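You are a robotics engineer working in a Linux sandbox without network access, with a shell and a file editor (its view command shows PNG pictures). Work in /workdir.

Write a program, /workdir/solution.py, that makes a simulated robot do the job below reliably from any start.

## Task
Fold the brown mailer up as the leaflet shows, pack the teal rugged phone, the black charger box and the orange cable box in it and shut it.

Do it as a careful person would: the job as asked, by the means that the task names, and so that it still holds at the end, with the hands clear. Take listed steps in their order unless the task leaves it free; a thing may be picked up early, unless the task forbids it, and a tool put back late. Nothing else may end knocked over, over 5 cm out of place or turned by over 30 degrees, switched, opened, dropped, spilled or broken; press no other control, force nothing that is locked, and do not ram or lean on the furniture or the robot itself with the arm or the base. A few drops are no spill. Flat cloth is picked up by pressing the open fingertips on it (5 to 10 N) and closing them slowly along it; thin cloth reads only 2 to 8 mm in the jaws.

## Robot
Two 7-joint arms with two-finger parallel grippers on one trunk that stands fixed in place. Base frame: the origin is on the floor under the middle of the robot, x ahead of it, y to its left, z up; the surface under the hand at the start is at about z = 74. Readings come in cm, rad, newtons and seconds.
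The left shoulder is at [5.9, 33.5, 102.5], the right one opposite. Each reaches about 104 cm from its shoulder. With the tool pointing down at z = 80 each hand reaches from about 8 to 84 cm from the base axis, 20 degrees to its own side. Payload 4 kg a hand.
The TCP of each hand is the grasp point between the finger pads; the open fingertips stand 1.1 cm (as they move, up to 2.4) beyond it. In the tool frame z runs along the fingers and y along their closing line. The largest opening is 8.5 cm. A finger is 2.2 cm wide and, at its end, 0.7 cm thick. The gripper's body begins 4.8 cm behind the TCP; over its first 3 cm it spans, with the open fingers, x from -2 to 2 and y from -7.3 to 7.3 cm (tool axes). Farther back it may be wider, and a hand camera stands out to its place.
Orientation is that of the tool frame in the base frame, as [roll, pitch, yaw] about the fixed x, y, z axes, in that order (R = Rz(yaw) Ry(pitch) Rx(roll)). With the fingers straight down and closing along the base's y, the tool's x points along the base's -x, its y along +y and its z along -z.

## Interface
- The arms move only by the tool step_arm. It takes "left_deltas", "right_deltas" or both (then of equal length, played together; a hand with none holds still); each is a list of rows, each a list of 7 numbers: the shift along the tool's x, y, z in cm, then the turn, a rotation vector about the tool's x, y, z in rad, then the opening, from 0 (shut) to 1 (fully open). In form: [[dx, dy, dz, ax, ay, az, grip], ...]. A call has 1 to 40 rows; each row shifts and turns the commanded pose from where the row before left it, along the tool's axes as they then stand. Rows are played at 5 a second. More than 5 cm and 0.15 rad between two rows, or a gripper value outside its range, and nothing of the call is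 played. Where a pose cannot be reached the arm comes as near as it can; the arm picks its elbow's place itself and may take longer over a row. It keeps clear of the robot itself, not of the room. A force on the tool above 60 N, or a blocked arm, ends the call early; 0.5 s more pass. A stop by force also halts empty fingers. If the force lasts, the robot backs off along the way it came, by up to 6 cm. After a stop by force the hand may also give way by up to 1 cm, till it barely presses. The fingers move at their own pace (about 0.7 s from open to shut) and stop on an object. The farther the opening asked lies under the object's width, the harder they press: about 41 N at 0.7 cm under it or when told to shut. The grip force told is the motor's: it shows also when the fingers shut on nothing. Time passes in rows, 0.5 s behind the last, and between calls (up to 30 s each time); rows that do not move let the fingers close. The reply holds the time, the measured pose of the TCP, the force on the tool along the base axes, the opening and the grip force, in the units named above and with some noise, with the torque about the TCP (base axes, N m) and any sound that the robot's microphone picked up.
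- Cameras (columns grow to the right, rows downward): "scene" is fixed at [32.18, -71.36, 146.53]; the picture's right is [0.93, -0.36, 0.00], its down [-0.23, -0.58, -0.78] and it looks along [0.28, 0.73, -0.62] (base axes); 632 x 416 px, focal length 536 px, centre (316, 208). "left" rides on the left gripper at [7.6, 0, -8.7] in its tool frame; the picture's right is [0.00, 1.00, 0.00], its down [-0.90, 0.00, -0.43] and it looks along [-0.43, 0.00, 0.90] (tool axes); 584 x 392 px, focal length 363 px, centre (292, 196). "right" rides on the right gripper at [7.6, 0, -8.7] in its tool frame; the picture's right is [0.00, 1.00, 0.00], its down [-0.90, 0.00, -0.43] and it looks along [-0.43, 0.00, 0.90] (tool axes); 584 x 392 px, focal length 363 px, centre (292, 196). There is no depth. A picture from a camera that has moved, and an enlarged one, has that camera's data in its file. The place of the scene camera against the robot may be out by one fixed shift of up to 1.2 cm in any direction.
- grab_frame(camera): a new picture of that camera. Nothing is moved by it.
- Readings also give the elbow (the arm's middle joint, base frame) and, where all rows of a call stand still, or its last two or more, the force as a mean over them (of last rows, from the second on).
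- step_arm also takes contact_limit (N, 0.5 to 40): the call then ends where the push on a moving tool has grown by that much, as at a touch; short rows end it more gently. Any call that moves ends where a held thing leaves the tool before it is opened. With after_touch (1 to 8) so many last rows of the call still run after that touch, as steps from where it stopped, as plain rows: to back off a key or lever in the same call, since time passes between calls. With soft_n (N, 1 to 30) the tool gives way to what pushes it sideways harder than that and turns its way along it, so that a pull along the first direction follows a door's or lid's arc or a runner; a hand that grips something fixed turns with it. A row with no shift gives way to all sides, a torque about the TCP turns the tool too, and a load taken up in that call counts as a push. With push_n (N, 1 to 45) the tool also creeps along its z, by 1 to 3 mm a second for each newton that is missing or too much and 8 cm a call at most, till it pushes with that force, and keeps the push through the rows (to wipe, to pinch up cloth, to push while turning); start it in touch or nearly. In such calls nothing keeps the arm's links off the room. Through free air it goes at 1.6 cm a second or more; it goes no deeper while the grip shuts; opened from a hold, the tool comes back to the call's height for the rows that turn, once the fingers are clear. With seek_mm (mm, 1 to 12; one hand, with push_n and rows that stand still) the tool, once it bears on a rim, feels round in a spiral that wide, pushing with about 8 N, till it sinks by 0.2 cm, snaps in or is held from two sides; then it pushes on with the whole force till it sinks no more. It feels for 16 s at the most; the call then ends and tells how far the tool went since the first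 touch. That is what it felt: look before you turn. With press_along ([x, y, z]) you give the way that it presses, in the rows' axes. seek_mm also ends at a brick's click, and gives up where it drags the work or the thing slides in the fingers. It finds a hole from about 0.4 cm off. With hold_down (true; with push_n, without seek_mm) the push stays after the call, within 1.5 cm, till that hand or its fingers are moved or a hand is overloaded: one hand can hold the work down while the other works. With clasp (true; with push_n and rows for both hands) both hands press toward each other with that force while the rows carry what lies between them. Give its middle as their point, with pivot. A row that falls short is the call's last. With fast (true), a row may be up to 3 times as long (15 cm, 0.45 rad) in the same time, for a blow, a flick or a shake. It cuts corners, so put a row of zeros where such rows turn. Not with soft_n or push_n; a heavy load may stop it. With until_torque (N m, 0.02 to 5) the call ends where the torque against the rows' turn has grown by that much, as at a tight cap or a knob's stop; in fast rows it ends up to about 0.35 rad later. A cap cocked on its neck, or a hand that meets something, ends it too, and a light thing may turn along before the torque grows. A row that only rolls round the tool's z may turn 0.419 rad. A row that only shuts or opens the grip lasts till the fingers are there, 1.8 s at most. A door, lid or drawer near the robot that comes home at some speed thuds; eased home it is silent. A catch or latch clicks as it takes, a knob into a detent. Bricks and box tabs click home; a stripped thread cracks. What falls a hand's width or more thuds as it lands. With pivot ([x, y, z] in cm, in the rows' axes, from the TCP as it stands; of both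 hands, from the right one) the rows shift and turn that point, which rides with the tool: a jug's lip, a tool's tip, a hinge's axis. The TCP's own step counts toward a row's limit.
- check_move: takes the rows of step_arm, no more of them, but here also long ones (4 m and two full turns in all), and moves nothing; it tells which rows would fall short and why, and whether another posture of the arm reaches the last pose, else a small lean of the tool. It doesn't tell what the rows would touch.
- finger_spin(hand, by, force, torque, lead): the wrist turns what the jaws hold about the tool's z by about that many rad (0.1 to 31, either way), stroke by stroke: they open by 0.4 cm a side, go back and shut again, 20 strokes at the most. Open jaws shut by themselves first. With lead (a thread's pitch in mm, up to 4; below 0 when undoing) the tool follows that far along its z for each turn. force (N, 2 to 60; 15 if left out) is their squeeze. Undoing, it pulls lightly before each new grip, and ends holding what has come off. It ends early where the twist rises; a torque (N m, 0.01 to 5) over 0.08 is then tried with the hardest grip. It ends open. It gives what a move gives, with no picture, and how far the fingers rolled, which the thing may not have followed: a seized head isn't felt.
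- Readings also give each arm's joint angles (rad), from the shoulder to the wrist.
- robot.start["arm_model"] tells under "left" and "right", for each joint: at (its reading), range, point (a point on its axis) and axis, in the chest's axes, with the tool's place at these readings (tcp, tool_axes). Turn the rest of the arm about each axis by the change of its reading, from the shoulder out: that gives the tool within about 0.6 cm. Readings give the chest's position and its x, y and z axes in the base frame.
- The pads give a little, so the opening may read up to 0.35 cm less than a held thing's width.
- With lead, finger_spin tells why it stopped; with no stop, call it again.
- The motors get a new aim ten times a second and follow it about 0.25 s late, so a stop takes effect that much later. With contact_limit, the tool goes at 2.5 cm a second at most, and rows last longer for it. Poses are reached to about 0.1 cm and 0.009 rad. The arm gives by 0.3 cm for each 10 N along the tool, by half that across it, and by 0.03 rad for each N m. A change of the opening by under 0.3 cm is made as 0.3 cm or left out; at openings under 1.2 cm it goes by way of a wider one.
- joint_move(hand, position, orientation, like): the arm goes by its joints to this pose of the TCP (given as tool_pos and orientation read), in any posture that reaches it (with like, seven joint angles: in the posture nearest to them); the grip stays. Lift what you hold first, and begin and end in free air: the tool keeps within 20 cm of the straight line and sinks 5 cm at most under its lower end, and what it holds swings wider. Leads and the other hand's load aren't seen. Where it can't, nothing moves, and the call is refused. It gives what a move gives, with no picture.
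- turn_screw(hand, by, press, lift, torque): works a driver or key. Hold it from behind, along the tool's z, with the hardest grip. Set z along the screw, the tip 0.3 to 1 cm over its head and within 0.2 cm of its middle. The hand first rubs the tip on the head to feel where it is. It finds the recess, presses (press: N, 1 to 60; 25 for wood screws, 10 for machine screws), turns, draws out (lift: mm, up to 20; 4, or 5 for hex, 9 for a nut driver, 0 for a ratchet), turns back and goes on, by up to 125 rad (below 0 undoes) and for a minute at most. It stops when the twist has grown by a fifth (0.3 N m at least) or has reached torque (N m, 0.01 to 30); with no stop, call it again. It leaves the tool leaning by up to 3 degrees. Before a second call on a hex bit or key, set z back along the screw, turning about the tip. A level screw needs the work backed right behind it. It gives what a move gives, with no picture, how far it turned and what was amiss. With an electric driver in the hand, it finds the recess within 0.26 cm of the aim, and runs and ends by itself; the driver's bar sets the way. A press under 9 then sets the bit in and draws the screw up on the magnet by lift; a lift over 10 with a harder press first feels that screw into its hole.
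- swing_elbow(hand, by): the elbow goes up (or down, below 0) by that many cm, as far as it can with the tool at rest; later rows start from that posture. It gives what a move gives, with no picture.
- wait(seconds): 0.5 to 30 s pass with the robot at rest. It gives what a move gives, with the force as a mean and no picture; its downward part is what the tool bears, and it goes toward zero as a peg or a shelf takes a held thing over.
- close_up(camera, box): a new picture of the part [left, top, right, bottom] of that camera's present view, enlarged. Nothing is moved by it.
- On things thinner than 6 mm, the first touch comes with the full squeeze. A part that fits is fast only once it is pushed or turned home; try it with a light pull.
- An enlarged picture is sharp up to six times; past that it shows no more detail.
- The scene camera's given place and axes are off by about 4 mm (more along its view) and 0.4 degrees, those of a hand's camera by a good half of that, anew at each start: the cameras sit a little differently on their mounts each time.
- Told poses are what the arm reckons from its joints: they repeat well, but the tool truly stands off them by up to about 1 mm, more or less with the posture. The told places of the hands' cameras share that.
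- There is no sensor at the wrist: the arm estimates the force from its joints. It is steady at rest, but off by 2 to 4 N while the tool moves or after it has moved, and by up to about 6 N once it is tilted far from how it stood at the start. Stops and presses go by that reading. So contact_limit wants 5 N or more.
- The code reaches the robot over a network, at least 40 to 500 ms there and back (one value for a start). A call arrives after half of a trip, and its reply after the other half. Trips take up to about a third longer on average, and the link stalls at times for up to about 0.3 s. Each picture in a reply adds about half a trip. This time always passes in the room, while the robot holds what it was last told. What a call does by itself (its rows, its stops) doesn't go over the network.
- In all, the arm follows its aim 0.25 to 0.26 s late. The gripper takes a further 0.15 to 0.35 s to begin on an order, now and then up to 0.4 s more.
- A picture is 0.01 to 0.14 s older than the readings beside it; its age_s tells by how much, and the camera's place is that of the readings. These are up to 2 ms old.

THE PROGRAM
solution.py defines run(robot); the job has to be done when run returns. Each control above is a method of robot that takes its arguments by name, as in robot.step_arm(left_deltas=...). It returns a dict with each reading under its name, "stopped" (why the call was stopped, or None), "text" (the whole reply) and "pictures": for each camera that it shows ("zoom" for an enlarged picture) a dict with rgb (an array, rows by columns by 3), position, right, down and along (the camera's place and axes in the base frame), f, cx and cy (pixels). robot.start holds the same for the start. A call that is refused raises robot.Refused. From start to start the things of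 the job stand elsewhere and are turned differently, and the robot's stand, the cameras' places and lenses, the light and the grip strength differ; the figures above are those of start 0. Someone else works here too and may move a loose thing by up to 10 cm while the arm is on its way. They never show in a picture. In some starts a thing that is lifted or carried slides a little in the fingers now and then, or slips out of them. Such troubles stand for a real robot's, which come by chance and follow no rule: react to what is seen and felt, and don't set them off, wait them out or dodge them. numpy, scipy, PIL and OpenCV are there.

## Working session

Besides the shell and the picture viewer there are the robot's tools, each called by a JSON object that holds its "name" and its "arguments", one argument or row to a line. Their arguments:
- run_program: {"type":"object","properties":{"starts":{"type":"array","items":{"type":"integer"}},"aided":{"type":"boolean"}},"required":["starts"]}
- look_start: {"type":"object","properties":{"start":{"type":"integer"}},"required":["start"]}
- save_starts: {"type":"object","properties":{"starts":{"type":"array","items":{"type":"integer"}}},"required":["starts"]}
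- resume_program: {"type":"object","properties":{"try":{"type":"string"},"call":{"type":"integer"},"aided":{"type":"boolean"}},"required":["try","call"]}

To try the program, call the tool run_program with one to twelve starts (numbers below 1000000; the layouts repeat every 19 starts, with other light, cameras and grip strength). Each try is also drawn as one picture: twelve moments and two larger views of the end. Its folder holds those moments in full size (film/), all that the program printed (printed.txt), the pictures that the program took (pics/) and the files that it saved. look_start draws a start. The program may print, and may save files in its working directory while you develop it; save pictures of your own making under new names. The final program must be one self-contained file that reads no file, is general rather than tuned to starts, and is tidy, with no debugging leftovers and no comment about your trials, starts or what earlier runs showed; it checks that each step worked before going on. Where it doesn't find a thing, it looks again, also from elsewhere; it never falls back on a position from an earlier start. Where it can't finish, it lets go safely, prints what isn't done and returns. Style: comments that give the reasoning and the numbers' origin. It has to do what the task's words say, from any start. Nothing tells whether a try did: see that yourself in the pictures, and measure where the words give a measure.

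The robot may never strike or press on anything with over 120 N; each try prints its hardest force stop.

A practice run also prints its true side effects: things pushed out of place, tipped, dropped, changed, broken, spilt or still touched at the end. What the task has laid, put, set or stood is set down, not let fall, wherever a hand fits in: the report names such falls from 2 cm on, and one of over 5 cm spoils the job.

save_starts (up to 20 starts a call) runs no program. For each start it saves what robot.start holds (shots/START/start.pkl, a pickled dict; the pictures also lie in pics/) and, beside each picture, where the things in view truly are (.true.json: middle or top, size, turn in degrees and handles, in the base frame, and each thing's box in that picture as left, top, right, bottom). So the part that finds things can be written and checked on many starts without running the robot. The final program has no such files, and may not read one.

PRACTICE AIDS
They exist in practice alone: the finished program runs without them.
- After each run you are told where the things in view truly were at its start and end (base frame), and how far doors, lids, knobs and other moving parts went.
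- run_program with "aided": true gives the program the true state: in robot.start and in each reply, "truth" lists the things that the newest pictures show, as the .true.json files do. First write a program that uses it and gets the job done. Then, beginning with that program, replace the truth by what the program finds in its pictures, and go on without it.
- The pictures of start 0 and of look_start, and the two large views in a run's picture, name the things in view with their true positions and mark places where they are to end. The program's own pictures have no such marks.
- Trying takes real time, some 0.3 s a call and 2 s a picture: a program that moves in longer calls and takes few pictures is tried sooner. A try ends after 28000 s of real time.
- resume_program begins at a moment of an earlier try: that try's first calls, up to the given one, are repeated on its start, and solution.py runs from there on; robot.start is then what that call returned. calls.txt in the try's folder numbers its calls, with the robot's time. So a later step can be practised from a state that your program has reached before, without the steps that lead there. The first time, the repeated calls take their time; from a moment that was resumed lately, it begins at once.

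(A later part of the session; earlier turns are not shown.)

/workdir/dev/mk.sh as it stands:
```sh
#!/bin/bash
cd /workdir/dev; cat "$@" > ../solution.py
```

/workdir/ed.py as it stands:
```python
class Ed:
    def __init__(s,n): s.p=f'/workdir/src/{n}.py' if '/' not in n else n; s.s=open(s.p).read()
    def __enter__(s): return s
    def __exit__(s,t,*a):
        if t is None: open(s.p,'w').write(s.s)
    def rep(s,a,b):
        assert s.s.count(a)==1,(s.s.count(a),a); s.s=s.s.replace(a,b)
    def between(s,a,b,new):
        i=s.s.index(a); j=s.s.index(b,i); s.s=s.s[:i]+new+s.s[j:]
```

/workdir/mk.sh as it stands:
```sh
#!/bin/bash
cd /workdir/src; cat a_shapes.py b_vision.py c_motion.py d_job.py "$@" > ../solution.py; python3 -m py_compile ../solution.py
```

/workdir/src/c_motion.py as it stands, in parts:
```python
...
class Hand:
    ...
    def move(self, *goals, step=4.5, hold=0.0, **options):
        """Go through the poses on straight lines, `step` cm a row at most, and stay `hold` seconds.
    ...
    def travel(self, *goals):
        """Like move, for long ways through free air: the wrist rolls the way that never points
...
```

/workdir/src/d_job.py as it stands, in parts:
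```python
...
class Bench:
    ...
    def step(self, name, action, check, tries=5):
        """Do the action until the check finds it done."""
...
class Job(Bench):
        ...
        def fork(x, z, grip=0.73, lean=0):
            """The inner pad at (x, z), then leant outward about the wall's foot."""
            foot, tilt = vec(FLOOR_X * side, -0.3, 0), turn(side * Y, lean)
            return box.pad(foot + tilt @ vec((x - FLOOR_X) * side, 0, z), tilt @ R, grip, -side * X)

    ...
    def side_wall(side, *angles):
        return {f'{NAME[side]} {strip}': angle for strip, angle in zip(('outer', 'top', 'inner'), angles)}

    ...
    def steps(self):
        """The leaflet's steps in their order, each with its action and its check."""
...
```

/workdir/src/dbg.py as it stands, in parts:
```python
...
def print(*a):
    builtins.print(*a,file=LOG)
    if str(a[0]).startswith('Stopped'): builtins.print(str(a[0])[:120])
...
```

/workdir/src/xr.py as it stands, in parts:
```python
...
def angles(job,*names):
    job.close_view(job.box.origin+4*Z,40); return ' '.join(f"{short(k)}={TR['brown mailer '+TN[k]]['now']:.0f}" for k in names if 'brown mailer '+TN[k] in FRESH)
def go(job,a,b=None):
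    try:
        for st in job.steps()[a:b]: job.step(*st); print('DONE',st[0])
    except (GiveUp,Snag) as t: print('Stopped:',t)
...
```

```bash
cd /workdir && cat src/b_vision.py
```

```text
# ------------------------------------------------------------------------------------- pictures

WRIST = 30.9  # behind the TCP, from the arm's model


def shoulder(side):
    return vec(5.9, -33.5 * side, 102.5)


def tool_pose(read, hand):
    return vec(*read[f'{hand}_tool_pos']), Rotation.from_euler('xyz', read[f'{hand}_orientation']).as_matrix()


def robot_balls(read):
    """Balls (x, y, z, radius) that cover both arms, to tell which pixels the robot hides."""
    balls = []
    for s, hand in NAME.items():
        p, R = tool_pose(read, hand)
        half = read[f'{hand}_gripper_width'] / 2
        tool = [(0, k * (half + y), z, r) for k in (-1, 1)
                for y, z, r in ((0.4, 1.3, 1.5), (0.4, -0.3, 1.5), (1.5, -2.5, 2.4))]
        tool += [(0, k * 4.3, -6, 3.4) for k in (-1, 1)] + [(0, 0, -z, 5) for z in range(10, 31, 4)]
        tool += [(7.6, 0, -8.7, 2.6), (4.5, 0, -17, 5.5), (-4.5, 0, -13.5, 3.8)]
        balls += [(*(p + R @ ball[:3]), ball[3]) for ball in tool]
        # The links are about 9 cm thick.
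        joints = [shoulder(s), vec(*read[f'{hand}_elbow']), p - WRIST * R[:, 2]]
        balls += [(*q, 6.5) for a, b in zip(joints, joints[1:]) for q in np.linspace(a, b, 10)]
    return np.array(balls)


class View:
    """One picture, sorted into colours, with the camera's place."""

    def __init__(self, camera, picture, read, error):
        self.camera, self.error = camera, error
        self.position = np.asarray(picture['position'], float)
        self.axes = np.array([picture[k] for k in ('right', 'down', 'along')], float)
        self.f, self.centre = picture['f'], vec(picture['cx'], picture['cy']) - 0.5
        rgb = np.asarray(picture['rgb'], np.float32)
        self.size = rgb.shape[1::-1]
        v, u = np.mgrid[2:self.size[1]:4, 2:self.size[0]:4]
        rays = np.dstack([u - self.centre[0], v - self.centre[1], np.full(u.shape, self.f)]) @ self.axes
        rays /= np.linalg.norm(rays, axis=2, keepdims=True)
        balls = robot_balls(read)
        offsets = balls[:, :3] - self.position
        tangents = (offsets ** 2).sum(1) - balls[:, 3] ** 2
        hidden = (rays @ offsets[tangents > 0].T > np.sqrt(tangents[tangents > 0])).any(2)
        self.open = cv2.resize(np.float32(~hidden), self.size, interpolation=cv2.INTER_NEAREST)

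        # The grey table is the white reference, which takes out the light and the colour cast.
        spots = self.position + rays * ((TABLE - self.position[2]) / np.minimum(rays[..., 2:], -1e-3))
        sample = rgb[v, u]
        grey = (np.ptp(sample, axis=2) < 0.2 * sample.max(2)) & (sample.max(2) > 50)
        table = grey & ~hidden & (abs(spots[..., 0] - 53) < 17) & (abs(spots[..., 1]) < 45)
        white = np.median(sample[table if table.sum() > 100 else grey], axis=0) if grey.any() else vec(160, 160, 160)
        rgb = rgb / np.float32(white)
        self.light = rgb.mean(2)
        # Warmth reads 0 on the table, 0.14 on the card, 0.3 or more on orange and -0.3 on teal, in sun
        # or shade. Greenness tells teal (0.1) from blue (0), and orange (-0.05) from yellow (0.12).
        # The 0.1 keeps grain from passing for colour.
        red, green, blue = np.moveaxis(rgb / (rgb.sum(2, keepdims=True) + 0.1), 2, 0)
        warmth, greenness = red - blue, green - (red + blue) / 2
        black = ramp(self.light, 0.5, 0.28) * ramp(warmth, 0.1, 0.05) * ramp(rgb[..., 1] - rgb[..., 0], 0.08, 0.05)
        self.colours = {
            'brown': ramp(warmth, 0.03, 0.11),
            'teal': ramp(warmth, -0.08, -0.16) * ramp(greenness, 0.015, 0.05),
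            'orange': self.unlabelled(ramp(warmth, 0.12, 0.22) * ramp(greenness, 0.06, 0.01)),
            'black': self.unlabelled(black)}
        # The glossy boxes pale under the lamps and cast soft shadows, so their edges go by contrast alone.
        self.contrasts = {**self.colours, 'orange': self.unlabelled(ramp(warmth, 0.04, 0.13)),
                          'black': self.unlabelled(4 * np.log(1.3 / np.clip(self.light + 0.1, 0, 1.3)))}

    def unlabelled(self, colour):
        """Fill in the print and the barcodes, which are under 2.2 cm wide."""
        distance = (self.position[2] - TABLE) / max(0.5, -self.axes[2, 2])
        size = 2 * int(1.1 * self.f / distance) + 1
        filled = cv2.morphologyEx(colour * self.open, cv2.MORPH_CLOSE, np.ones((size, size), np.uint8))
        return np.maximum(colour, filled)

    def project(self, points, error=None):
        """Pixels and depths. An error holds the camera's shift and turn in its own axes."""
        error = self.error if error is None else error
        d = ((points - self.position) @ self.axes.T - error[:3]) @ cv2.Rodrigues(np.radians(error[3:6]))[0]
        depth = np.maximum(d[..., 2], 1.0)
        return self.centre + self.f * d[..., :2] / depth[..., None], depth

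    def at(self, image, pixels):
        """The image's values at these pixels; 0 beyond its border."""
        flat = np.float32(pixels).reshape(-1, 1, 2)
        parts = [cv2.remap(image, flat[i:i + 30000], None, cv2.INTER_LINEAR) for i in range(0, len(flat), 30000)]
        return np.concatenate(parts).reshape(pixels.shape[:-1])

    def silhouette(self, solids, scale=1.0):
        image = np.zeros((int(self.size[1] * scale), int(self.size[0] * scale)), np.uint8)
        for pixels, depth in map(self.project, solids):
            if depth.min() > 2:
                cv2.fillConvexPoly(image, cv2.convexHull(np.int32(((pixels + 0.5) * scale - 0.5) * 16)), 1, shift=4)
        return image

    def without(self, solids):
        """The same view with these solids, and 2 px round them, counted as hidden."""
        view = copy(self)
        view.open = self.open * (1 - cv2.dilate(self.silhouette(solids), np.ones((5, 5), np.uint8)))
        return view

    def outline(self, shape, state, reach):
        """Pair the model's outline with the colour edges within `reach` cm of it.

        Returns the edge points' numbers, their outward normals and the pixels found, and how
        many points were in plain view."""
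        pixels, depth = self.project(shape.edges(state))
        way = self.project(shape.edges(state, 0.05))[0] - pixels
        normal = way[:, ::-1] * (1, -1) / (np.linalg.norm(way, axis=1, keepdims=True) + 1e-9)
        drawn = np.float32(self.silhouette(shape.solids(state), 2))

        def covered(step):
            return self.at(drawn, (pixels + step * normal) * 2 + 0.5) > 0.5

        normal[covered(2)] *= -1
        seen = np.minimum(self.at(self.open, pixels - 4 * normal), self.at(self.open, pixels + 4 * normal)) > 0.9
        keep = np.flatnonzero(seen & covered(-2) & ~covered(0.8) & ~covered(3) & ~covered(6))
        if len(keep) < 5:
            return keep[:0], normal[:0], pixels[:0], 0
        span = max(3.0, reach * self.f / np.median(depth[keep]))
        steps = np.arange(-span - 2, span + 2, 0.5)
        line = pixels[keep, None] + steps[:, None] * normal[keep, None]
        # Look for a drop from the colour (2 px inside) to none (2 px outside); prefer near ones.
        drop = cv2.filter2D(self.at(self.contrasts[shape.colour], line), -1, vec(1, 1, 1, 1, 0, -1, -1, -1, -1)[None] / 4)
        drop *= cv2.erode(self.at(self.open, line), np.ones((1, 9), np.uint8))
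        drop /= np.maximum(1, cv2.dilate(drop, np.ones((1, 13), np.uint8)))
        best = (drop - 0.2 * (steps / span) ** 2).argmax(1)
        rows = np.flatnonzero(drop[np.arange(len(keep)), best] > 0.45)
        return keep[rows], normal[keep[rows]], line[rows, best[rows]], len(keep)


# -------------------------------------------------------------------------------------- fitting

# How far the cameras may be off (shift, turn), as the robot's description gives it, and how far
# blur may move the card's edge outward or inward.
CAMERA_SPREAD = {'scene': vec(0.9, 0.9, 1.0, 0.4, 0.4, 0.4, 0.08), 'left': vec(*[0.25] * 6, 0.08),
                 'right': vec(*[0.25] * 6, 0.08)}


def fit(views, shape, start, creases=(), reaches=(1.5, 0.7, 0.35), calibrate=False, least=34):
    """Refine a state on the outline in all views. With `calibrate`, the cameras' errors too.

    Returns the state and the share of the visible outline that agrees with it. That counts as `least`
    points long even if less is seen; 34 is the whole outline of the smallest item."""
    keys = ['x', 'y', 'yaw', *creases]
    cameras = {view.camera: view.error for view in views} if calibrate else {}
    prior = np.concatenate([[start.get(k, 0) for k in keys], np.zeros(7 * len(cameras))])
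    spread = np.concatenate([[3, 3, 15], [8] * len(creases), *[CAMERA_SPREAD[c] for c in cameras]])
    values = np.concatenate([prior[:len(keys)], *cameras.values()])

    def state_of(values):
        return {**start, **dict(zip(keys, values))}

    def misses(values):
        points = shape.edges(state_of(values))
        errors = dict(zip(cameras, values[len(keys):].reshape(-1, 7)))
        result = []
        for view, (index, normal, found, _) in zip(views, pairs):
            error = errors.get(view.camera, view.error)
            pixels, depth = view.project(points[index], error)
            result.append(((pixels - found) * normal).sum(1) * depth / view.f + error[6] * (shape is MAILER))
        return np.concatenate(result)

    def residuals(values):
        # Cauchy loss, so that false edges pull little. Neighbouring points share their errors,
        # so each is trusted to 0.25 cm only, though they scatter by less than 0.1.
        miss = misses(values) / scale
        return np.concatenate([np.sign(miss) * np.sqrt(np.log1p(miss ** 2)) * scale / 0.25, (values - prior) / spread])

    for reach in reaches:
        pairs = [view.outline(shape, state_of(values), reach) for view in views]
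        scale = reach / 3
        values = least_squares(residuals, values, method='lm', x_scale=spread, max_nfev=12 * len(values)).x
        for error, new in zip(cameras.values(), values[len(keys):].reshape(-1, 7)):
            error[:] = new
    # A point agrees within 0.25 cm, or 2.5 px in a distant view.
    state = state_of(values)
    pixel = np.concatenate([view.project(shape.edges(state)[pair[0]])[1] / view.f for view, pair in zip(views, pairs)])
    return state, (abs(misses(values)) < np.maximum(0.25, 2.5 * pixel)).sum() / max(least, sum(pair[3] for pair in pairs))


def best_match(views, shape, states):
    """The state whose silhouette covers the most of the colour and the least of anything else.

    The first one wins where the pictures tell them apart by less than 2 cm2."""
    scores = 2.0 * (np.arange(len(states)) == 0)
    gains = [cv2.resize((2 * view.colours[shape.colour] - 1) * view.open, None, fx=0.5, fy=0.5,
                        interpolation=cv2.INTER_AREA) for view in views]
    for i, state in enumerate(states):
        solids = shape.solids(state)
        for view, gain in zip(views, gains):
            pixel = 2 * view.project(solids[0][0])[1] / view.f
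            scores[i] += (view.silhouette(solids, 0.5) * gain).sum() * pixel ** 2
    return states[int(scores.argmax())]


def colour_shares(views, item, state):
    """The share of the item's colour within its silhouette, and in a band from 0.6 to 2 cm round it."""
    coloured, seen = np.zeros((2, 2))
    for view in views:
        pixel = view.project(vec(state['x'], state['y'], TABLE))[1] / view.f
        distance = pixel * cv2.distanceTransform(1 - view.silhouette(item.solids(state)), cv2.DIST_L2, 3)
        for i, area in enumerate((distance == 0, abs(distance - 1.3) < 0.7)):
            coloured[i] += (view.open * view.colours[item.colour])[area].sum() * pixel ** 2
            seen[i] += view.open[area].sum() * pixel ** 2
    return coloured / np.maximum(seen, 1)


def plan_view(views, colour, xs, ys, height):
    """A map of the colour on a level plane, the mean of the views that see each spot, and their number."""
    spots = np.dstack([*np.meshgrid(xs, ys), np.full((len(ys), len(xs)), TABLE + height)])
    total, count = np.zeros((2, len(ys), len(xs)), np.float32)
    for view in views:
        pixels = view.project(spots)[0]
        seen = view.at(view.open, pixels)
        total += seen * view.at(view.light if colour == 'light' else view.colours[colour], pixels)
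        count += seen
    return total / np.maximum(count, 1e-3), count


def search_mailer(views, state, count=4):
    """The few places within reach where the mailer, folded as in `state`, lies most fully on brown."""
    solids = MAILER.solids({**state, 'x': 0, 'y': 0, 'yaw': 0})
    points = np.vstack([0.7 * s[:len(s) // 2] + 0.3 * s.mean(0) for s in solids] + [s.mean(0) for s in solids])
    # Whatever is seen of it has to be brown; a place that no camera sees earns nothing.
    gains = [(view.colours['brown'] - 0.75) * view.open for view in views]

    def best(xs, ys, yaw):
        shifts = np.stack([*np.meshgrid(xs, ys), np.zeros((len(ys), len(xs)))], -1).reshape(-1, 1, 3)
        spots = points @ turn(Z, yaw).T + shifts
        scores = sum(view.at(gain, view.project(spots)[0]).sum(1) for view, gain in zip(views, gains))
        return scores.max(), *shifts[scores.argmax(), 0, :2], yaw

    near = np.linspace(-2, 2, 5)
    rough = [best(np.arange(24, 72, 2.5), np.arange(-28, 29, 2.5), yaw) for yaw in range(-180, 180, 8)]
    places = []
    for _, x, y, yaw in sorted((best(x + near, y + near, yaw) for _, x, y, yaw in rough), reverse=True):
        if all(abs(wrap(yaw - place['yaw'])) > 25 for place in places):
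            places.append({**state, 'x': x, 'y': y, 'yaw': yaw})
    return places[:count]


def search_item(views, item, edge, count=6):
    """The few places on the table with the item's colour over its footprint and none round it."""
    xs, ys = np.arange(edge - 2, edge + 56, 0.5), np.arange(-60, 60, 0.5)
    colour, seen = plan_view(views, item.colour, xs, ys, item.height)
    seen = np.minimum(seen, 1)
    grid = np.stack(np.meshgrid(*[np.arange(-10, 10.1, 0.5)] * 2), -1)

    def mean(area, unseen):
        # A hidden spot counts half as much as a seen one, and as `unseen`.
        area, weight = np.float32(area), 0.5 + 0.5 * seen
        return cv2.filter2D(colour * seen + unseen * 0.5 * (1 - seen), -1, area) / cv2.filter2D(weight, -1, area)

    scores = []
    for yaw in range(0, 180, 10):
        beyond = (abs(grid @ turn(Z, yaw)[:2, :2]) - (item.width / 2, item.length / 2)).max(-1)
        # The phone is teal only round its screen: the rim is what counts.
        scores.append(mean((beyond < 0) & (beyond > -1), 0) - 2 * mean((beyond > 1.2) & (beyond < 3), 0.1))
    scores, places = np.array(scores), []
    for _ in range(count):
        k, j, i = np.unravel_index(scores.argmax(), scores.shape)
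        places.append({'x': xs[i], 'y': ys[j], 'yaw': 10 * k})
        scores[:, max(0, j - 10):j + 10, max(0, i - 10):i + 10] = -9
    return places


def find_table_edge(views, x_inside):
    """The table's near edge as (x at y = 0, slope in degrees): the first long step from light to
    dark on the way from `x_inside` towards the robot."""
    xs, ys = np.arange(8, x_inside, 0.25), np.arange(-40, 40, 1.0)
    light, count = plan_view(views, 'light', xs, ys, 0)
    light[count < 0.5] = np.nan
    step = np.nan_to_num(light[:, 4:] - light[:, :-4])
    slopes = np.arange(-6, 6.1, 0.5)
    scores = np.array([np.median([np.roll(row, int(round(y * np.tan(np.radians(slope)) / 0.25)))
                                  for y, row in zip(ys, step)], axis=0) for slope in slopes])
    strong = np.flatnonzero(scores.max(0) > 0.1)
    if not len(strong):
        return None
    scores[:, :max(0, strong[-1] - 8)] = 0
    k, i = np.unravel_index(cv2.blur(scores, (3, 3)).argmax(), scores.shape)
    return xs[i + 2], slopes[k]
```

```bash
cd /workdir && python3 res.py 040 17 189 -1 && cat > src/x3.py <<'E'

def main(job):
    go(job,5,6); print(angles(job,'right outer','right top','right inner'))
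E
./mk.sh dbg.py xr.py x3.py
```

```text
189 {'x': 48.27, 'y': -3.98, 'yaw': -88.32, 'front': 89.8, 'left front ear': 90.0, 'right front ear': 90.0, 'back': 88.64, 'left back ear': 90.0, 'right back ear': 90.0, 'left outer': 90.0, 'left top': 90.0, 'left inner': 90.0, 'right outer': 50.0, 'right top': 50.0, 'right inner': 50.0}
```

{"name": "resume_program", "arguments": {
  "try": "040_start17",
  "call": 189,
  "aided": true
}}

```text
start 17: the program ran to its end; ended at 700 s after 101 calls; force stops 0; side effects: mailer is still touched; mailer front is still touched; picture: runs/052_start17/film.png
truly, at the start (base frame, cm): brown mailer middle [42.5, -5.8, 74.1], turned -86.0 degrees; teal rugged phone middle [55.8, 17.8, 74.8], turned 27.0 degrees; brown mailer inside top [42.9, -5.8, 74.3], turned -86.0 degrees; black charger box middle [63.3, -24.7, 75.3], turned 176.0 degrees; orange cable box middle [49.5, -37.5, 74.9], turned 96.0 degrees; brown mailer left wall top middle [41.3, 10.7, 74.1], turned to -0.0 degrees (shut 90.0, open 0.0); brown mailer left outer wall middle [41.5, 7.2, 74.1], turned to -0.0 degrees (shut 90.0, open 0.0); brown mailer left inner wall middle [41.0, 14.1, 74.1], turned to 0.0 degrees (shut 90.0, open 0.0); brown mailer right inner wall middle [44.0, -25.6, 74.1], turned to 0.0 degrees (shut 90.0, open 0.0); brown mailer left back ear middle [50.5, 7.0, 74.1], turned to 0.0 degrees (shut 90.0, open 0.0); brown mailer right wall top middle [43.8, -22.2, 74.1], turned to 0.0 degrees (shut 90.0, open 0.0); brown mailer right outer wall middle [43.5, -18.7, 74.1], turned to -0.0 degrees (shut 90.0, open 0.0); brown mailer left front ear middle [32.7, 5.6, 74.1], turned to -0.0 degrees (shut 90.0, open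 0.0); brown mailer right back ear middle [52.3, -17.2, 74.1], turned to -0.0 degrees (shut 90.0, open 0.0); brown mailer left lid wing middle [59.6, 6.6, 74.1], turned to 0.0 degrees (shut 90.0, open 0.0); brown mailer right front ear middle [34.5, -18.5, 74.1], turned to -0.0 degrees (shut 90.0, open 0.0)
truly, at the end (base frame, cm): brown mailer middle [48.1, -3.7, 74.1], turned -88.0 degrees; teal rugged phone middle [56.5, 18.1, 74.8], turned 23.0 degrees; brown mailer inside top [48.5, -3.6, 74.3], turned -88.0 degrees; black charger box middle [63.3, -24.7, 75.3], turned 176.0 degrees; orange cable box middle [49.5, -37.5, 74.9], turned 96.0 degrees; brown mailer left inner wall middle [47.8, 5.5, 77.5], turned to 97.8 degrees (shut 90.0, open 0.0); brown mailer left front ear middle [44.5, 5.8, 77.2], turned to 89.5 degrees (shut 90.0, open 0.0); brown mailer left outer wall middle [47.8, 6.2, 77.3], turned to 89.6 degrees (shut 90.0, open 0.0); brown mailer left wall top middle [47.8, 5.9, 80.5], turned to 81.4 degrees (shut 90.0, open 0.0); brown mailer front wall middle [42.1, -3.8, 77.3], turned to 88.2 degrees (shut 90.0, open 0.0); brown mailer left back ear middle [51.1, 5.9, 77.2], turned to 89.5 degrees (shut 90.0, open 0.0); brown mailer back wall middle [54.0, -3.5, 77.3], turned to 89.2 degrees (shut 90.0, open 0.0); brown mailer lid middle [54.1, -3.5, 86.2], turned to 0.2 degrees (shut 90.0, open 0.0); brown mailer left lid wing middle [53.8, 7.5, 86.3], turned to 0.8 degrees (shut 90.0, open 0.0); brown mailer right front ear middle [45.0, -13.1, 77.2], turned to 92.2 degrees (shut 90.0, open 0.0); brown mailer right back ear middle [51.7, -13.2, 77.2], turned to 86.7 degrees (shut 90.0, open 0.0)
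truly, parts that move: brown mailer left wall top turns from 90 (shut) to 0 (open) degrees: -0 at the start, -0.1 to 97.6 on the way, 81.4 at the end; brown mailer left outer wall turns from 90 (shut) to 0 (open) degrees: -0 at the start, -0.1 to 90 on the way, 89.6 at the end; brown mailer left inner wall turns from 90 (shut) to 0 (open) degrees: 0 at the start, 0 to 110 on the way, 97.8 at the end; brown mailer right inner wall turns from 90 (shut) to 0 (open) degrees: 0 at the start, -0.1 to 138.8 on the way, 77.5 at the end; brown mailer left back ear turns from 90 (shut) to 0 (open) degrees: 0 at the start, -29.1 to 157.3 on the way, 89.5 at the end; brown mailer right wall top turns from 90 (shut) to 0 (open) degrees: 0 at the start, -0.2 to 58.1 on the way, 23.3 at the end; brown mailer right outer wall turns from 90 (shut) to 0 (open) degrees: -0 at the start, -0.1 to 90.5 on the way, 50.4 at the end; brown mailer left front ear turns from 90 (shut) to 0 (open) degrees: -0 at the start, -33.8 to 159.6 on the way, 89.5 at the end
Stopped:
```

```bash
cd /workdir && cut -c1-170 runs/052_start17/log.txt | head -70
```

```text
   . 192 t407 mv<fold_side_wall L[-3.6 -1.1  0.6] F[ 1. -3. 32.] w0.00 R[19.5 -0.3 13.2] F[2. 1. 0.] w5.33 
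   . 193 t408 mv<fold_side_wall L[-3.6 -1.1  0.6] F[ 1. -3. 32.] w0.00 R[19.2 -0.3 12.9] F[ 1. -0. -0.] w5.33 
   . 194 t412 mv<fold_side_wall L[-3.6 -1.1  0.6] F[ 1. -3. 32.] w0.00 R[ 8.9 -0.3  5.7] F[3. 1. 6.] w5.56 
   . 195 t413 mv<fold_side_wall L[-3.6 -1.1  0.6] F[ 1. -2. 32.] w0.00 R[ 9.2 -0.1  2.3] F[-1.  2. 24.] w7.56 
   . 196 t415 mv<fold_side_wall L[-3.6 -1.1  0.6] F[ 1. -3. 32.] w0.00 R[ 9.2 -0.1  2.3] F[-2.  4. 17.] w7.52 
   . 197 t416 mv<fold_side_wall L[-3.6 -1.1  0.6] F[ 1. -3. 32.] w0.00 R[ 9.2 -0.1  2.3] F[-2.  3. 15.] w7.52 
   . 198 t422 mv<fold_side_wall L[-3.6 -1.1  0.6] F[ 1. -3. 32.] w0.00 R[ 9.3 -0.1  2.3] F[-1.  5. 13.] w7.43 
   . 199 t428 mv<fold_side_wall L[-3.6 -1.1  0.6] F[ 1. -3. 32.] w0.00 R[ 9.3 -0.1  2.3] F[-1.  4. 13.] w7.43 
   . 200 t434 mv<fold_side_wall L[-3.6 -1.1  0.6] F[ 1. -3. 32.] w0.00 R[ 9.3 -0.2  2.3] F[-0.  4. 14.] w7.40 
   . 201 t441 mv<fold_side_wall L[-3.6 -1.1  0.6] F[ 1. -3. 32.] w0.00 R[ 9.4 -0.2  2.3] F[ 0.  3. 14.] w7.36 
   . 202 t443 mv<fold_side_wall L[-3.6 -1.1  0.6] F[ 0. -3. 33.] w0.00 R[ 9.5 -0.4 12. ] F[-0.  0. -2.] w2.52 
   . 203 t445 mv<fold_side_wall L[-3.6 -1.1  0.6] F[ 0. -3. 32.] w0.00 R[ 9.5 -0.6  7.5] F[-0.  1.  1.] w0.00 
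   . 204 t446 mv<lower L[-3.6 -1.1  0.6] F[ 0. -3. 33.] w0.00 R[ 9.6 -0.6  6.6] F[ 1. -1.  3.] w0.00 stopped in r
   . 205 t449 press<fold_side_wall L[-3.6 -1.1  0.6] F[ 1. -2. 32.] w0.00 R[ 9.5 -0.6  6.5] F[ 5. -6. 26.] w0.00 
   . 206 t450 lift_off<fold_side_wall L[-3.6 -1.1  0.6] F[ 0. -3. 33.] w0.00 R[ 9.5 -0.6  9.4] F[ 1.  0. -3.] w0.00 
   . 207 t452 mv<fold_side_wall L[-3.6 -1.1  0.6] F[ 1. -3. 33.] w0.00 R[21.9 -5.  15.9] F[-2.  0.  1.] w0.00 
   . 208 t463 jump<park L[-3.7 -1.1  0.6] F[ 1. -3. 32.] w0.00 R[28.8 -0.8 23.9] F[ 0. -1. -2.] w0.00 
   . 209 t465 mv<grip L[-3.7 -1.1  0.6] F[ 1. -3. 32.] w0.00 R[29.4 -0.8 25.1] F[ 1.  0. -2.] w8.48 
#211 t465 look (48.3 -4.0 -89) err 0.1 -0.0 0 front=90/89 back=89/89 lo=90/90 lt=90/81 li=90/98 lfe=90/90 lbe=90/90 ro=50 rt=30/28 ri=75/78 rfe=90/92 rbe=90/87 rw=0/9 q0.
   . 212 t474 mv<fold_side_wall L[-3.7 -1.1  0.6] F[ 0. -3. 33.] w0.00 R[19.6 -0.4 13.2] F[2. 1. 0.] w5.27 
   . 213 t475 mv<fold_side_wall L[-3.7 -1.1  0.6] F[ 0. -3. 33.] w0.00 R[19.3 -0.4 12.9] F[ 0.  0. -1.] w5.27 
   . 214 t480 mv<fold_side_wall L[-3.7 -1.   0.6] F[ 1. -2. 32.] w0.00 R[ 8.8 -0.3  5.7] F[4. 1. 4.] w5.56 
   . 215 t481 mv<fold_side_wall L[-3.7 -1.   0.6] F[ 1. -3. 32.] w0.00 R[ 9.1 -0.1  2.3] F[-4.  2. 22.] w7.56 
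   . 216 t482 mv<fold_side_wall L[-3.7 -1.   0.6] F[ 1. -3. 32.] w0.00 R[ 9.2 -0.1  2.2] F[-3.  5. 14.] w7.49 
   . 217 t484 mv<fold_side_wall L[-3.7 -1.   0.6] F[ 1. -3. 32.] w0.00 R[ 9.3 -0.1  2.2] F[-2.  4. 12.] w7.40 
   . 218 t490 mv<fold_side_wall L[-3.7 -1.   0.6] F[ 1. -3. 32.] w0.00 R[ 9.4 -0.2  2.2] F[-1.  4. 12.] w7.40 
   . 219 t496 mv<fold_side_wall L[-3.7 -1.   0.6] F[ 1. -3. 32.] w0.00 R[ 9.4 -0.2  2.2] F[-1.  3. 12.] w7.36 
   . 220 t502 mv<fold_side_wall L[-3.7 -1.   0.6] F[ 1. -3. 32.] w0.00 R[ 9.4 -0.2  2.2] F[-1.  3. 12.] w7.36 
   . 221 t509 mv<fold_side_wall L[-3.7 -1.   0.6] F[ 1. -3. 32.] w0.00 R[ 9.4 -0.2  2.2] F[ 1.  2. 14.] w7.33 
   . 222 t511 mv<fold_side_wall L[-3.7 -1.   0.6] F[ 0. -3. 32.] w0.00 R[ 9.6 -0.4 11.9] F[ 0. -0. -1.] w2.52 
   . 223 t512 mv<fold_side_wall L[-3.7 -1.   0.6] F[ 1. -3. 32.] w0.00 R[ 9.5 -0.5  7.5] F[0. 1. 1.] w0.00 
   . 224 t514 mv<lower L[-3.7 -1.   0.6] F[ 1. -3. 32.] w0.00 R[ 9.5 -0.6  6.6] F[0. 0. 1.] w0.00 stopped in r
   . 225 t516 press<fold_side_wall L[-3.7 -1.   0.6] F[ 1. -3. 32.] w0.00 R[ 9.5 -0.5  6.5] F[ 4. -3. 25.] w0.00 
   . 226 t518 lift_off<fold_side_wall L[-3.7 -1.   0.6] F[ 0. -3. 32.] w0.00 R[ 9.5 -0.6  9.3] F[ 1.  1. -2.] w0.00 
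   . 227 t519 mv<fold_side_wall L[-3.7 -1.   0.6] F[-0. -3. 33.] w0.00 R[22. -5. 16.] F[-2.  1. -0.] w0.00 
   . 228 t529 jump<park L[-3.7 -1.   0.6] F[ 0. -3. 32.] w0.00 R[28.9 -0.7 23.9] F[ 0. -0. -1.] w0.00 
   . 229 t531 mv<grip L[-3.7 -1.   0.6] F[ 0. -3. 32.] w0.00 R[29.4 -0.8 25. ] F[-0. -0. -0.] w8.51 
#231 t531 look (48.3 -4.0 -89) err 0.1 -0.0 0 q0.79
   . 232 t540 mv<fold_side_wall L[-3.7 -1.   0.6] F[ 0. -3. 32.] w0.00 R[19.5 -0.3 13.2] F[ 0.  0. -1.] w5.33 
   . 233 t541 mv<fold_side_wall L[-3.7 -1.   0.6] F[ 0. -3. 32.] w0.00 R[19.3 -0.3 13. ] F[ 1. -0.  0.] w5.33 
   . 234 t546 mv<fold_side_wall L[-3.7 -1.   0.6] F[ 1. -2. 32.] w0.00 R[ 8.7 -0.3  5.6] F[2. 1. 3.] w5.47 
   . 235 t547 mv<fold_side_wall L[-3.7 -1.   0.6] F[ 1. -2. 33.] w0.00 R[ 8.3 -0.1  3.2] F[-11.  -1.  33.] w7.92 
locking the right wall: the right hand fell short
   . 236 t553 mv<grip L[-3.7 -1.   0.6] F[ 1. -1. 32.] w0.00 R[ 8.3 -0.1  3.9] F[ 2. -3. 14.] w8.15 
   . 237 t554 mv<clear_hands L[-3.7 -1.   0.6] F[ 0. -2. 33.] w0.00 R[ 9.4 -0.9  8.4] F[ 1.  1. -2.] w8.48 
While clearing the hands: the right hand fell short
   . 238 t560 mv<grip L[-3.7 -1.   0.5] F[ 0. -0. 30.] w1.21 
   . 239 t561 mv<clear_hands L[-5.5 -1.7  1.9] F[-1. -2. -1.] w0.00 stopped in r
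   NOTE 239 ['stopped in row 3 (left hand): the held thing left the tool; the commanded pose is now the measured one']
   . 240 t563 mv<clear_hands L[-6.2 -1.1  7.2] F[ 1.  1. -1.] w1.01 
   . 241 t564 mv<clear_hands L[-14.2  -1.1  21.9] F[-1. -1. -0.] w1.01 
   . 242 t566 jump<park L[-28.9   0.6  23.8] F[ 1.  0. -1.] w1.01 
   . 243 t568 mv<grip L[-29.5   0.7  25. ] F[ 0.  1. -1.] w8.48 
#245 t568 look (48.0 -3.6 -88) err 0.0 -0.1 0 ro=50/51 rt=30/23 q0.78
   . 246 t571 mv<hold_mailer L[-6.9 -0.9 10.7] F[-0. -1. -1.] w0.00 
   . 247 t572 mv<hold_mailer L[-3.5 -1.1  1.3] F[-1. -2.  0.] w0.00 
   . 248 t574 mv<lower L[-3.6 -1.1  0.7] F[-0. -1.  2.] w0.00 stopped in r
   . 249 t575 press<hold_down L[-3.6 -1.1  0.6] F[-4. -6. 29.] w0.00 
#250 t575 look (48.0 -3.5 -88) err 0.0 0.0 0 q0.78
   . 251 t578 mv<fold_side_wall L[-3.4 -1.2  0.6] F[-5. -7. 34.] w0.00 R[19.3 -0.3 13. ] F[-0. -0. -0.] w5.27 
   . 252 t583 mv<fold_side_wall L[-3.4 -1.1  0.6] F[-3. -4. 32.] w0.00 R[ 8.7 -0.3  5.7] F[ 4. -0.  4.] w5.53 
   . 253 t584 mv<fold_side_wall L[-3.4 -1.1  0.6] F[-3. -5. 32.] w0.00 R[ 9.1 -0.1  2.4] F[-1.  1. 24.] w7.60 
   . 254 t585 mv<fold_side_wall L[-3.4 -1.1  0.6] F[-4. -5. 32.] w0.00 R[ 9.1 -0.1  2.4] F[-2.  3. 16.] w7.63 
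   . 255 t586 mv<fold_side_wall L[-3.4 -1.1  0.6] F[-4. -5. 32.] w0.00 R[ 9.1 -0.1  2.4] F[-2.  3. 14.] w7.60 
   . 256 t592 mv<fold_side_wall L[-3.4 -1.1  0.6] F[-3. -5. 32.] w0.00 R[ 9.2 -0.1  2.4] F[-2.  3. 14.] w7.56 
   . 257 t598 mv<fold_side_wall L[-3.4 -1.1  0.6] F[-3. -4. 32.] w0.00 R[ 9.2 -0.1  2.4] F[-2.  3. 14.] w7.52 
   . 258 t604 mv<fold_side_wall L[-3.4 -1.1  0.6] F[-3. -4. 32.] w0.00 R[ 9.2 -0.1  2.4] F[-1.  3. 15.] w7.52 
   . 259 t612 mv<fold_side_wall L[-3.4 -1.1  0.6] F[-3. -4. 32.] w0.00 R[ 9.3 -0.1  2.4] F[ 1.  5. 14.] w7.43 
   . 260 t614 mv<fold_side_wall L[-3.4 -1.1  0.6] F[-3. -4. 32.] w0.00 R[ 9.4 -0.4 11.9] F[-0. -0. -0.] w2.56 
   . 261 t615 mv<fold_side_wall L[-3.4 -1.1  0.6] F[-3. -5. 33.] w0.00 R[ 9.3 -0.5  7.5] F[2. 1. 2.] w0.00 
```

View /workdir/runs/052_start17/film.png

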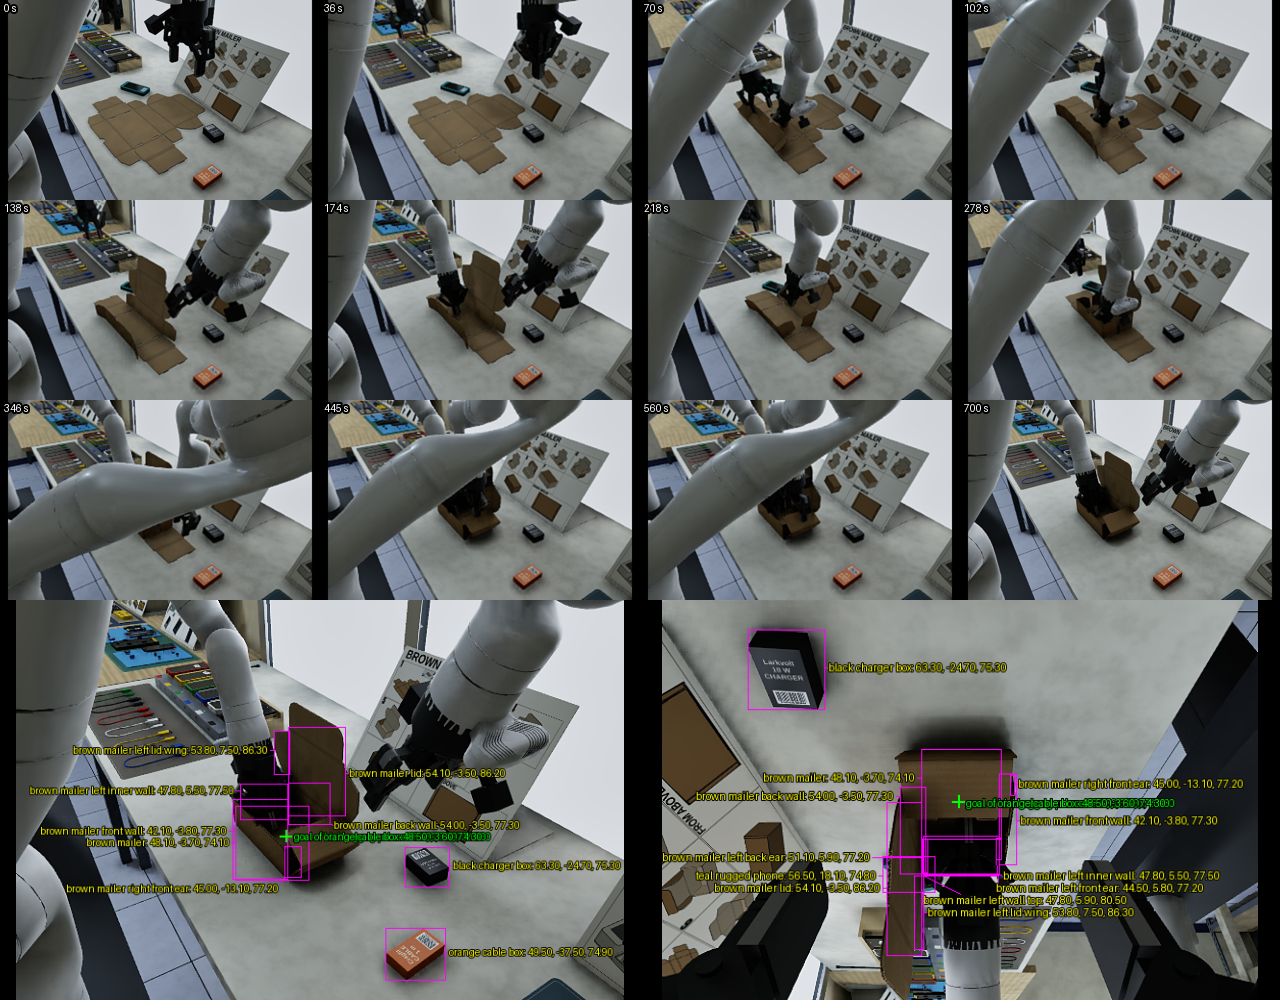

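```bash
cd /workdir && cp src/d_job.py /tmp/d_job_051.py && python3 - <<'E'
from ed import Ed
with Ed('d_job') as e:
    e.rep("""                                               (9.3, 10.7), (7.7, 9.8), (6.5, 8.4), (6, 6.9), (6.1, 5.5))])
        else:
            # A wall that did not lock has sprung out by 40 degrees, curled; it is taken as it leans.
            hand.travel(fork(6.1, 16, 0.62, 40))
            hand.move(fork(6.1, 8, 0.62, 40), *[fork(6.1, 5.3, 0.62, lean) for lean in (40, 30, 20, 10, 0)], step=1.5)
        self.state.update(self.side_wall(side, 50, 50, 50))
        hand.move(*[fork(6.4, z) for z in (4.2, 3, 1.8, 0.7)])
""","""                                               (9.3, 10.7), (7.7, 9.8), (6.5, 8.4), (6, 6.9), (6.1, 5.5))])
        else:
            # A wall that did not lock has sprung out by 40 degrees, curled; it is taken as it leans.
            # The narrower fork keeps it upright, or the inner finger would slide off the flap's end.
            hand.travel(fork(6.4, 16, 0.62, 40))
            hand.move(fork(6.4, 8, 0.62, 40), fork(6.4, 5.3, 0.62, 40),
                      *[fork(6.4, 4.8, 0.48, lean) for lean in (30, 20, 10, 0)], step=1.5)
        self.state.update(self.side_wall(side, 50, 50, 50))
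        hand.move(*[fork(6.4, z, hand.pose.grip) for z in (4.2, 3, 1.8, 0.7)])
""")
E
cat > src/x3.py <<'E'

def main(job):
    st=job.steps()[5]
    try: job.step(*st,tries=2)
    except GiveUp as t: print('Stopped',t)
    print(angles(job,'right outer','right top','right inner'))
E
./mk.sh dbg.py xr.py x3.py
```

```text
(no output)
```

{"name": "resume_program", "arguments": {
  "try": "040_start17",
  "call": 189,
  "aided": true
}}

```text
start 17: the program ran to its end; ended at 558 s after 87 calls; force stops 0; side effects: mailer is still touched; mailer front is still touched; picture: runs/053_start17/film.png
truly, at the start (base frame, cm): brown mailer middle [42.5, -5.8, 74.1], turned -86.0 degrees; teal rugged phone middle [55.8, 17.8, 74.8], turned 27.0 degrees; brown mailer inside top [42.9, -5.8, 74.3], turned -86.0 degrees; black charger box middle [63.3, -24.7, 75.3], turned 176.0 degrees; orange cable box middle [49.5, -37.5, 74.9], turned 96.0 degrees; brown mailer left wall top middle [41.3, 10.7, 74.1], turned to -0.0 degrees (shut 90.0, open 0.0); brown mailer left outer wall middle [41.5, 7.2, 74.1], turned to -0.0 degrees (shut 90.0, open 0.0); brown mailer left inner wall middle [41.0, 14.1, 74.1], turned to 0.0 degrees (shut 90.0, open 0.0); brown mailer right inner wall middle [44.0, -25.6, 74.1], turned to 0.0 degrees (shut 90.0, open 0.0); brown mailer left back ear middle [50.5, 7.0, 74.1], turned to 0.0 degrees (shut 90.0, open 0.0); brown mailer right wall top middle [43.8, -22.2, 74.1], turned to 0.0 degrees (shut 90.0, open 0.0); brown mailer right outer wall middle [43.5, -18.7, 74.1], turned to -0.0 degrees (shut 90.0, open 0.0); brown mailer left front ear middle [32.7, 5.6, 74.1], turned to -0.0 degrees (shut 90.0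, open 0.0); brown mailer right back ear middle [52.3, -17.2, 74.1], turned to -0.0 degrees (shut 90.0, open 0.0); brown mailer left lid wing middle [59.6, 6.6, 74.1], turned to 0.0 degrees (shut 90.0, open 0.0); brown mailer right front ear middle [34.5, -18.5, 74.1], turned to -0.0 degrees (shut 90.0, open 0.0)
truly, at the end (base frame, cm): brown mailer middle [48.3, -4.0, 74.1], turned -88.0 degrees; teal rugged phone middle [56.5, 18.1, 74.8], turned 23.0 degrees; black charger box middle [63.3, -24.7, 75.3], turned 176.0 degrees; orange cable box middle [49.5, -37.5, 74.9], turned 96.0 degrees; brown mailer left inner wall middle [48.0, 5.1, 77.5], turned to 98.0 degrees (shut 90.0, open 0.0); brown mailer left outer wall middle [48.0, 5.8, 77.3], turned to 89.6 degrees (shut 90.0, open 0.0); brown mailer left front ear middle [44.7, 5.4, 77.2], turned to 89.5 degrees (shut 90.0, open 0.0); brown mailer left wall top middle [48.0, 5.5, 80.5], turned to 81.2 degrees (shut 90.0, open 0.0); brown mailer left back ear middle [51.2, 5.6, 77.1], turned to 89.5 degrees (shut 90.0, open 0.0); brown mailer front wall middle [42.3, -4.2, 77.3], turned to 89.0 degrees (shut 90.0, open 0.0); brown mailer back wall middle [54.1, -3.8, 77.3], turned to 90.5 degrees (shut 90.0, open 0.0); brown mailer lid middle [54.2, -3.8, 86.2], turned to -1.4 degrees (shut 90.0, open 0.0); brown mailer left lid wing middle [53.9, 7.2, 86.3], turned to 0.9 degrees (shut 90.0, open 0.0); brown mailer right front ear middle [45.2, -13.5, 77.2], turned to 92.2 degrees (shut 90.0, open 0.0); brown mailer right inner wall middle [48.6, -14.8, 80.8], turned to 80.7 degrees (shut 90.0, open 0.0); brown mailer right outer wall middle [48.6, -15.8, 76.7], turned to 52.7 degrees (shut 90.0, open 0.0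)
truly, parts that move: brown mailer left wall top turns from 90 (shut) to 0 (open) degrees: -0 at the start, -0 to 81.2 on the way, 81.2 at the end; brown mailer left outer wall turns from 90 (shut) to 0 (open) degrees: -0 at the start, -0 to 89.6 on the way, 89.6 at the end; brown mailer left inner wall turns from 90 (shut) to 0 (open) degrees: 0 at the start, 0 to 98.3 on the way, 98 at the end; brown mailer right inner wall turns from 90 (shut) to 0 (open) degrees: 0 at the start, 0 to 101 on the way, 80.7 at the end; brown mailer left back ear turns from 90 (shut) to 0 (open) degrees: 0 at the start, 0 to 89.5 on the way, 89.5 at the end; brown mailer right wall top turns from 90 (shut) to 0 (open) degrees: 0 at the start, 0 to 30.2 on the way, 28.2 at the end; brown mailer right outer wall turns from 90 (shut) to 0 (open) degrees: -0 at the start, -0 to 81.2 on the way, 52.7 at the end; brown mailer left front ear turns from 90 (shut) to 0 (open) degrees: -0 at the start, -0 to 89.5 on the way, 89.5 at the end
Stopped
```

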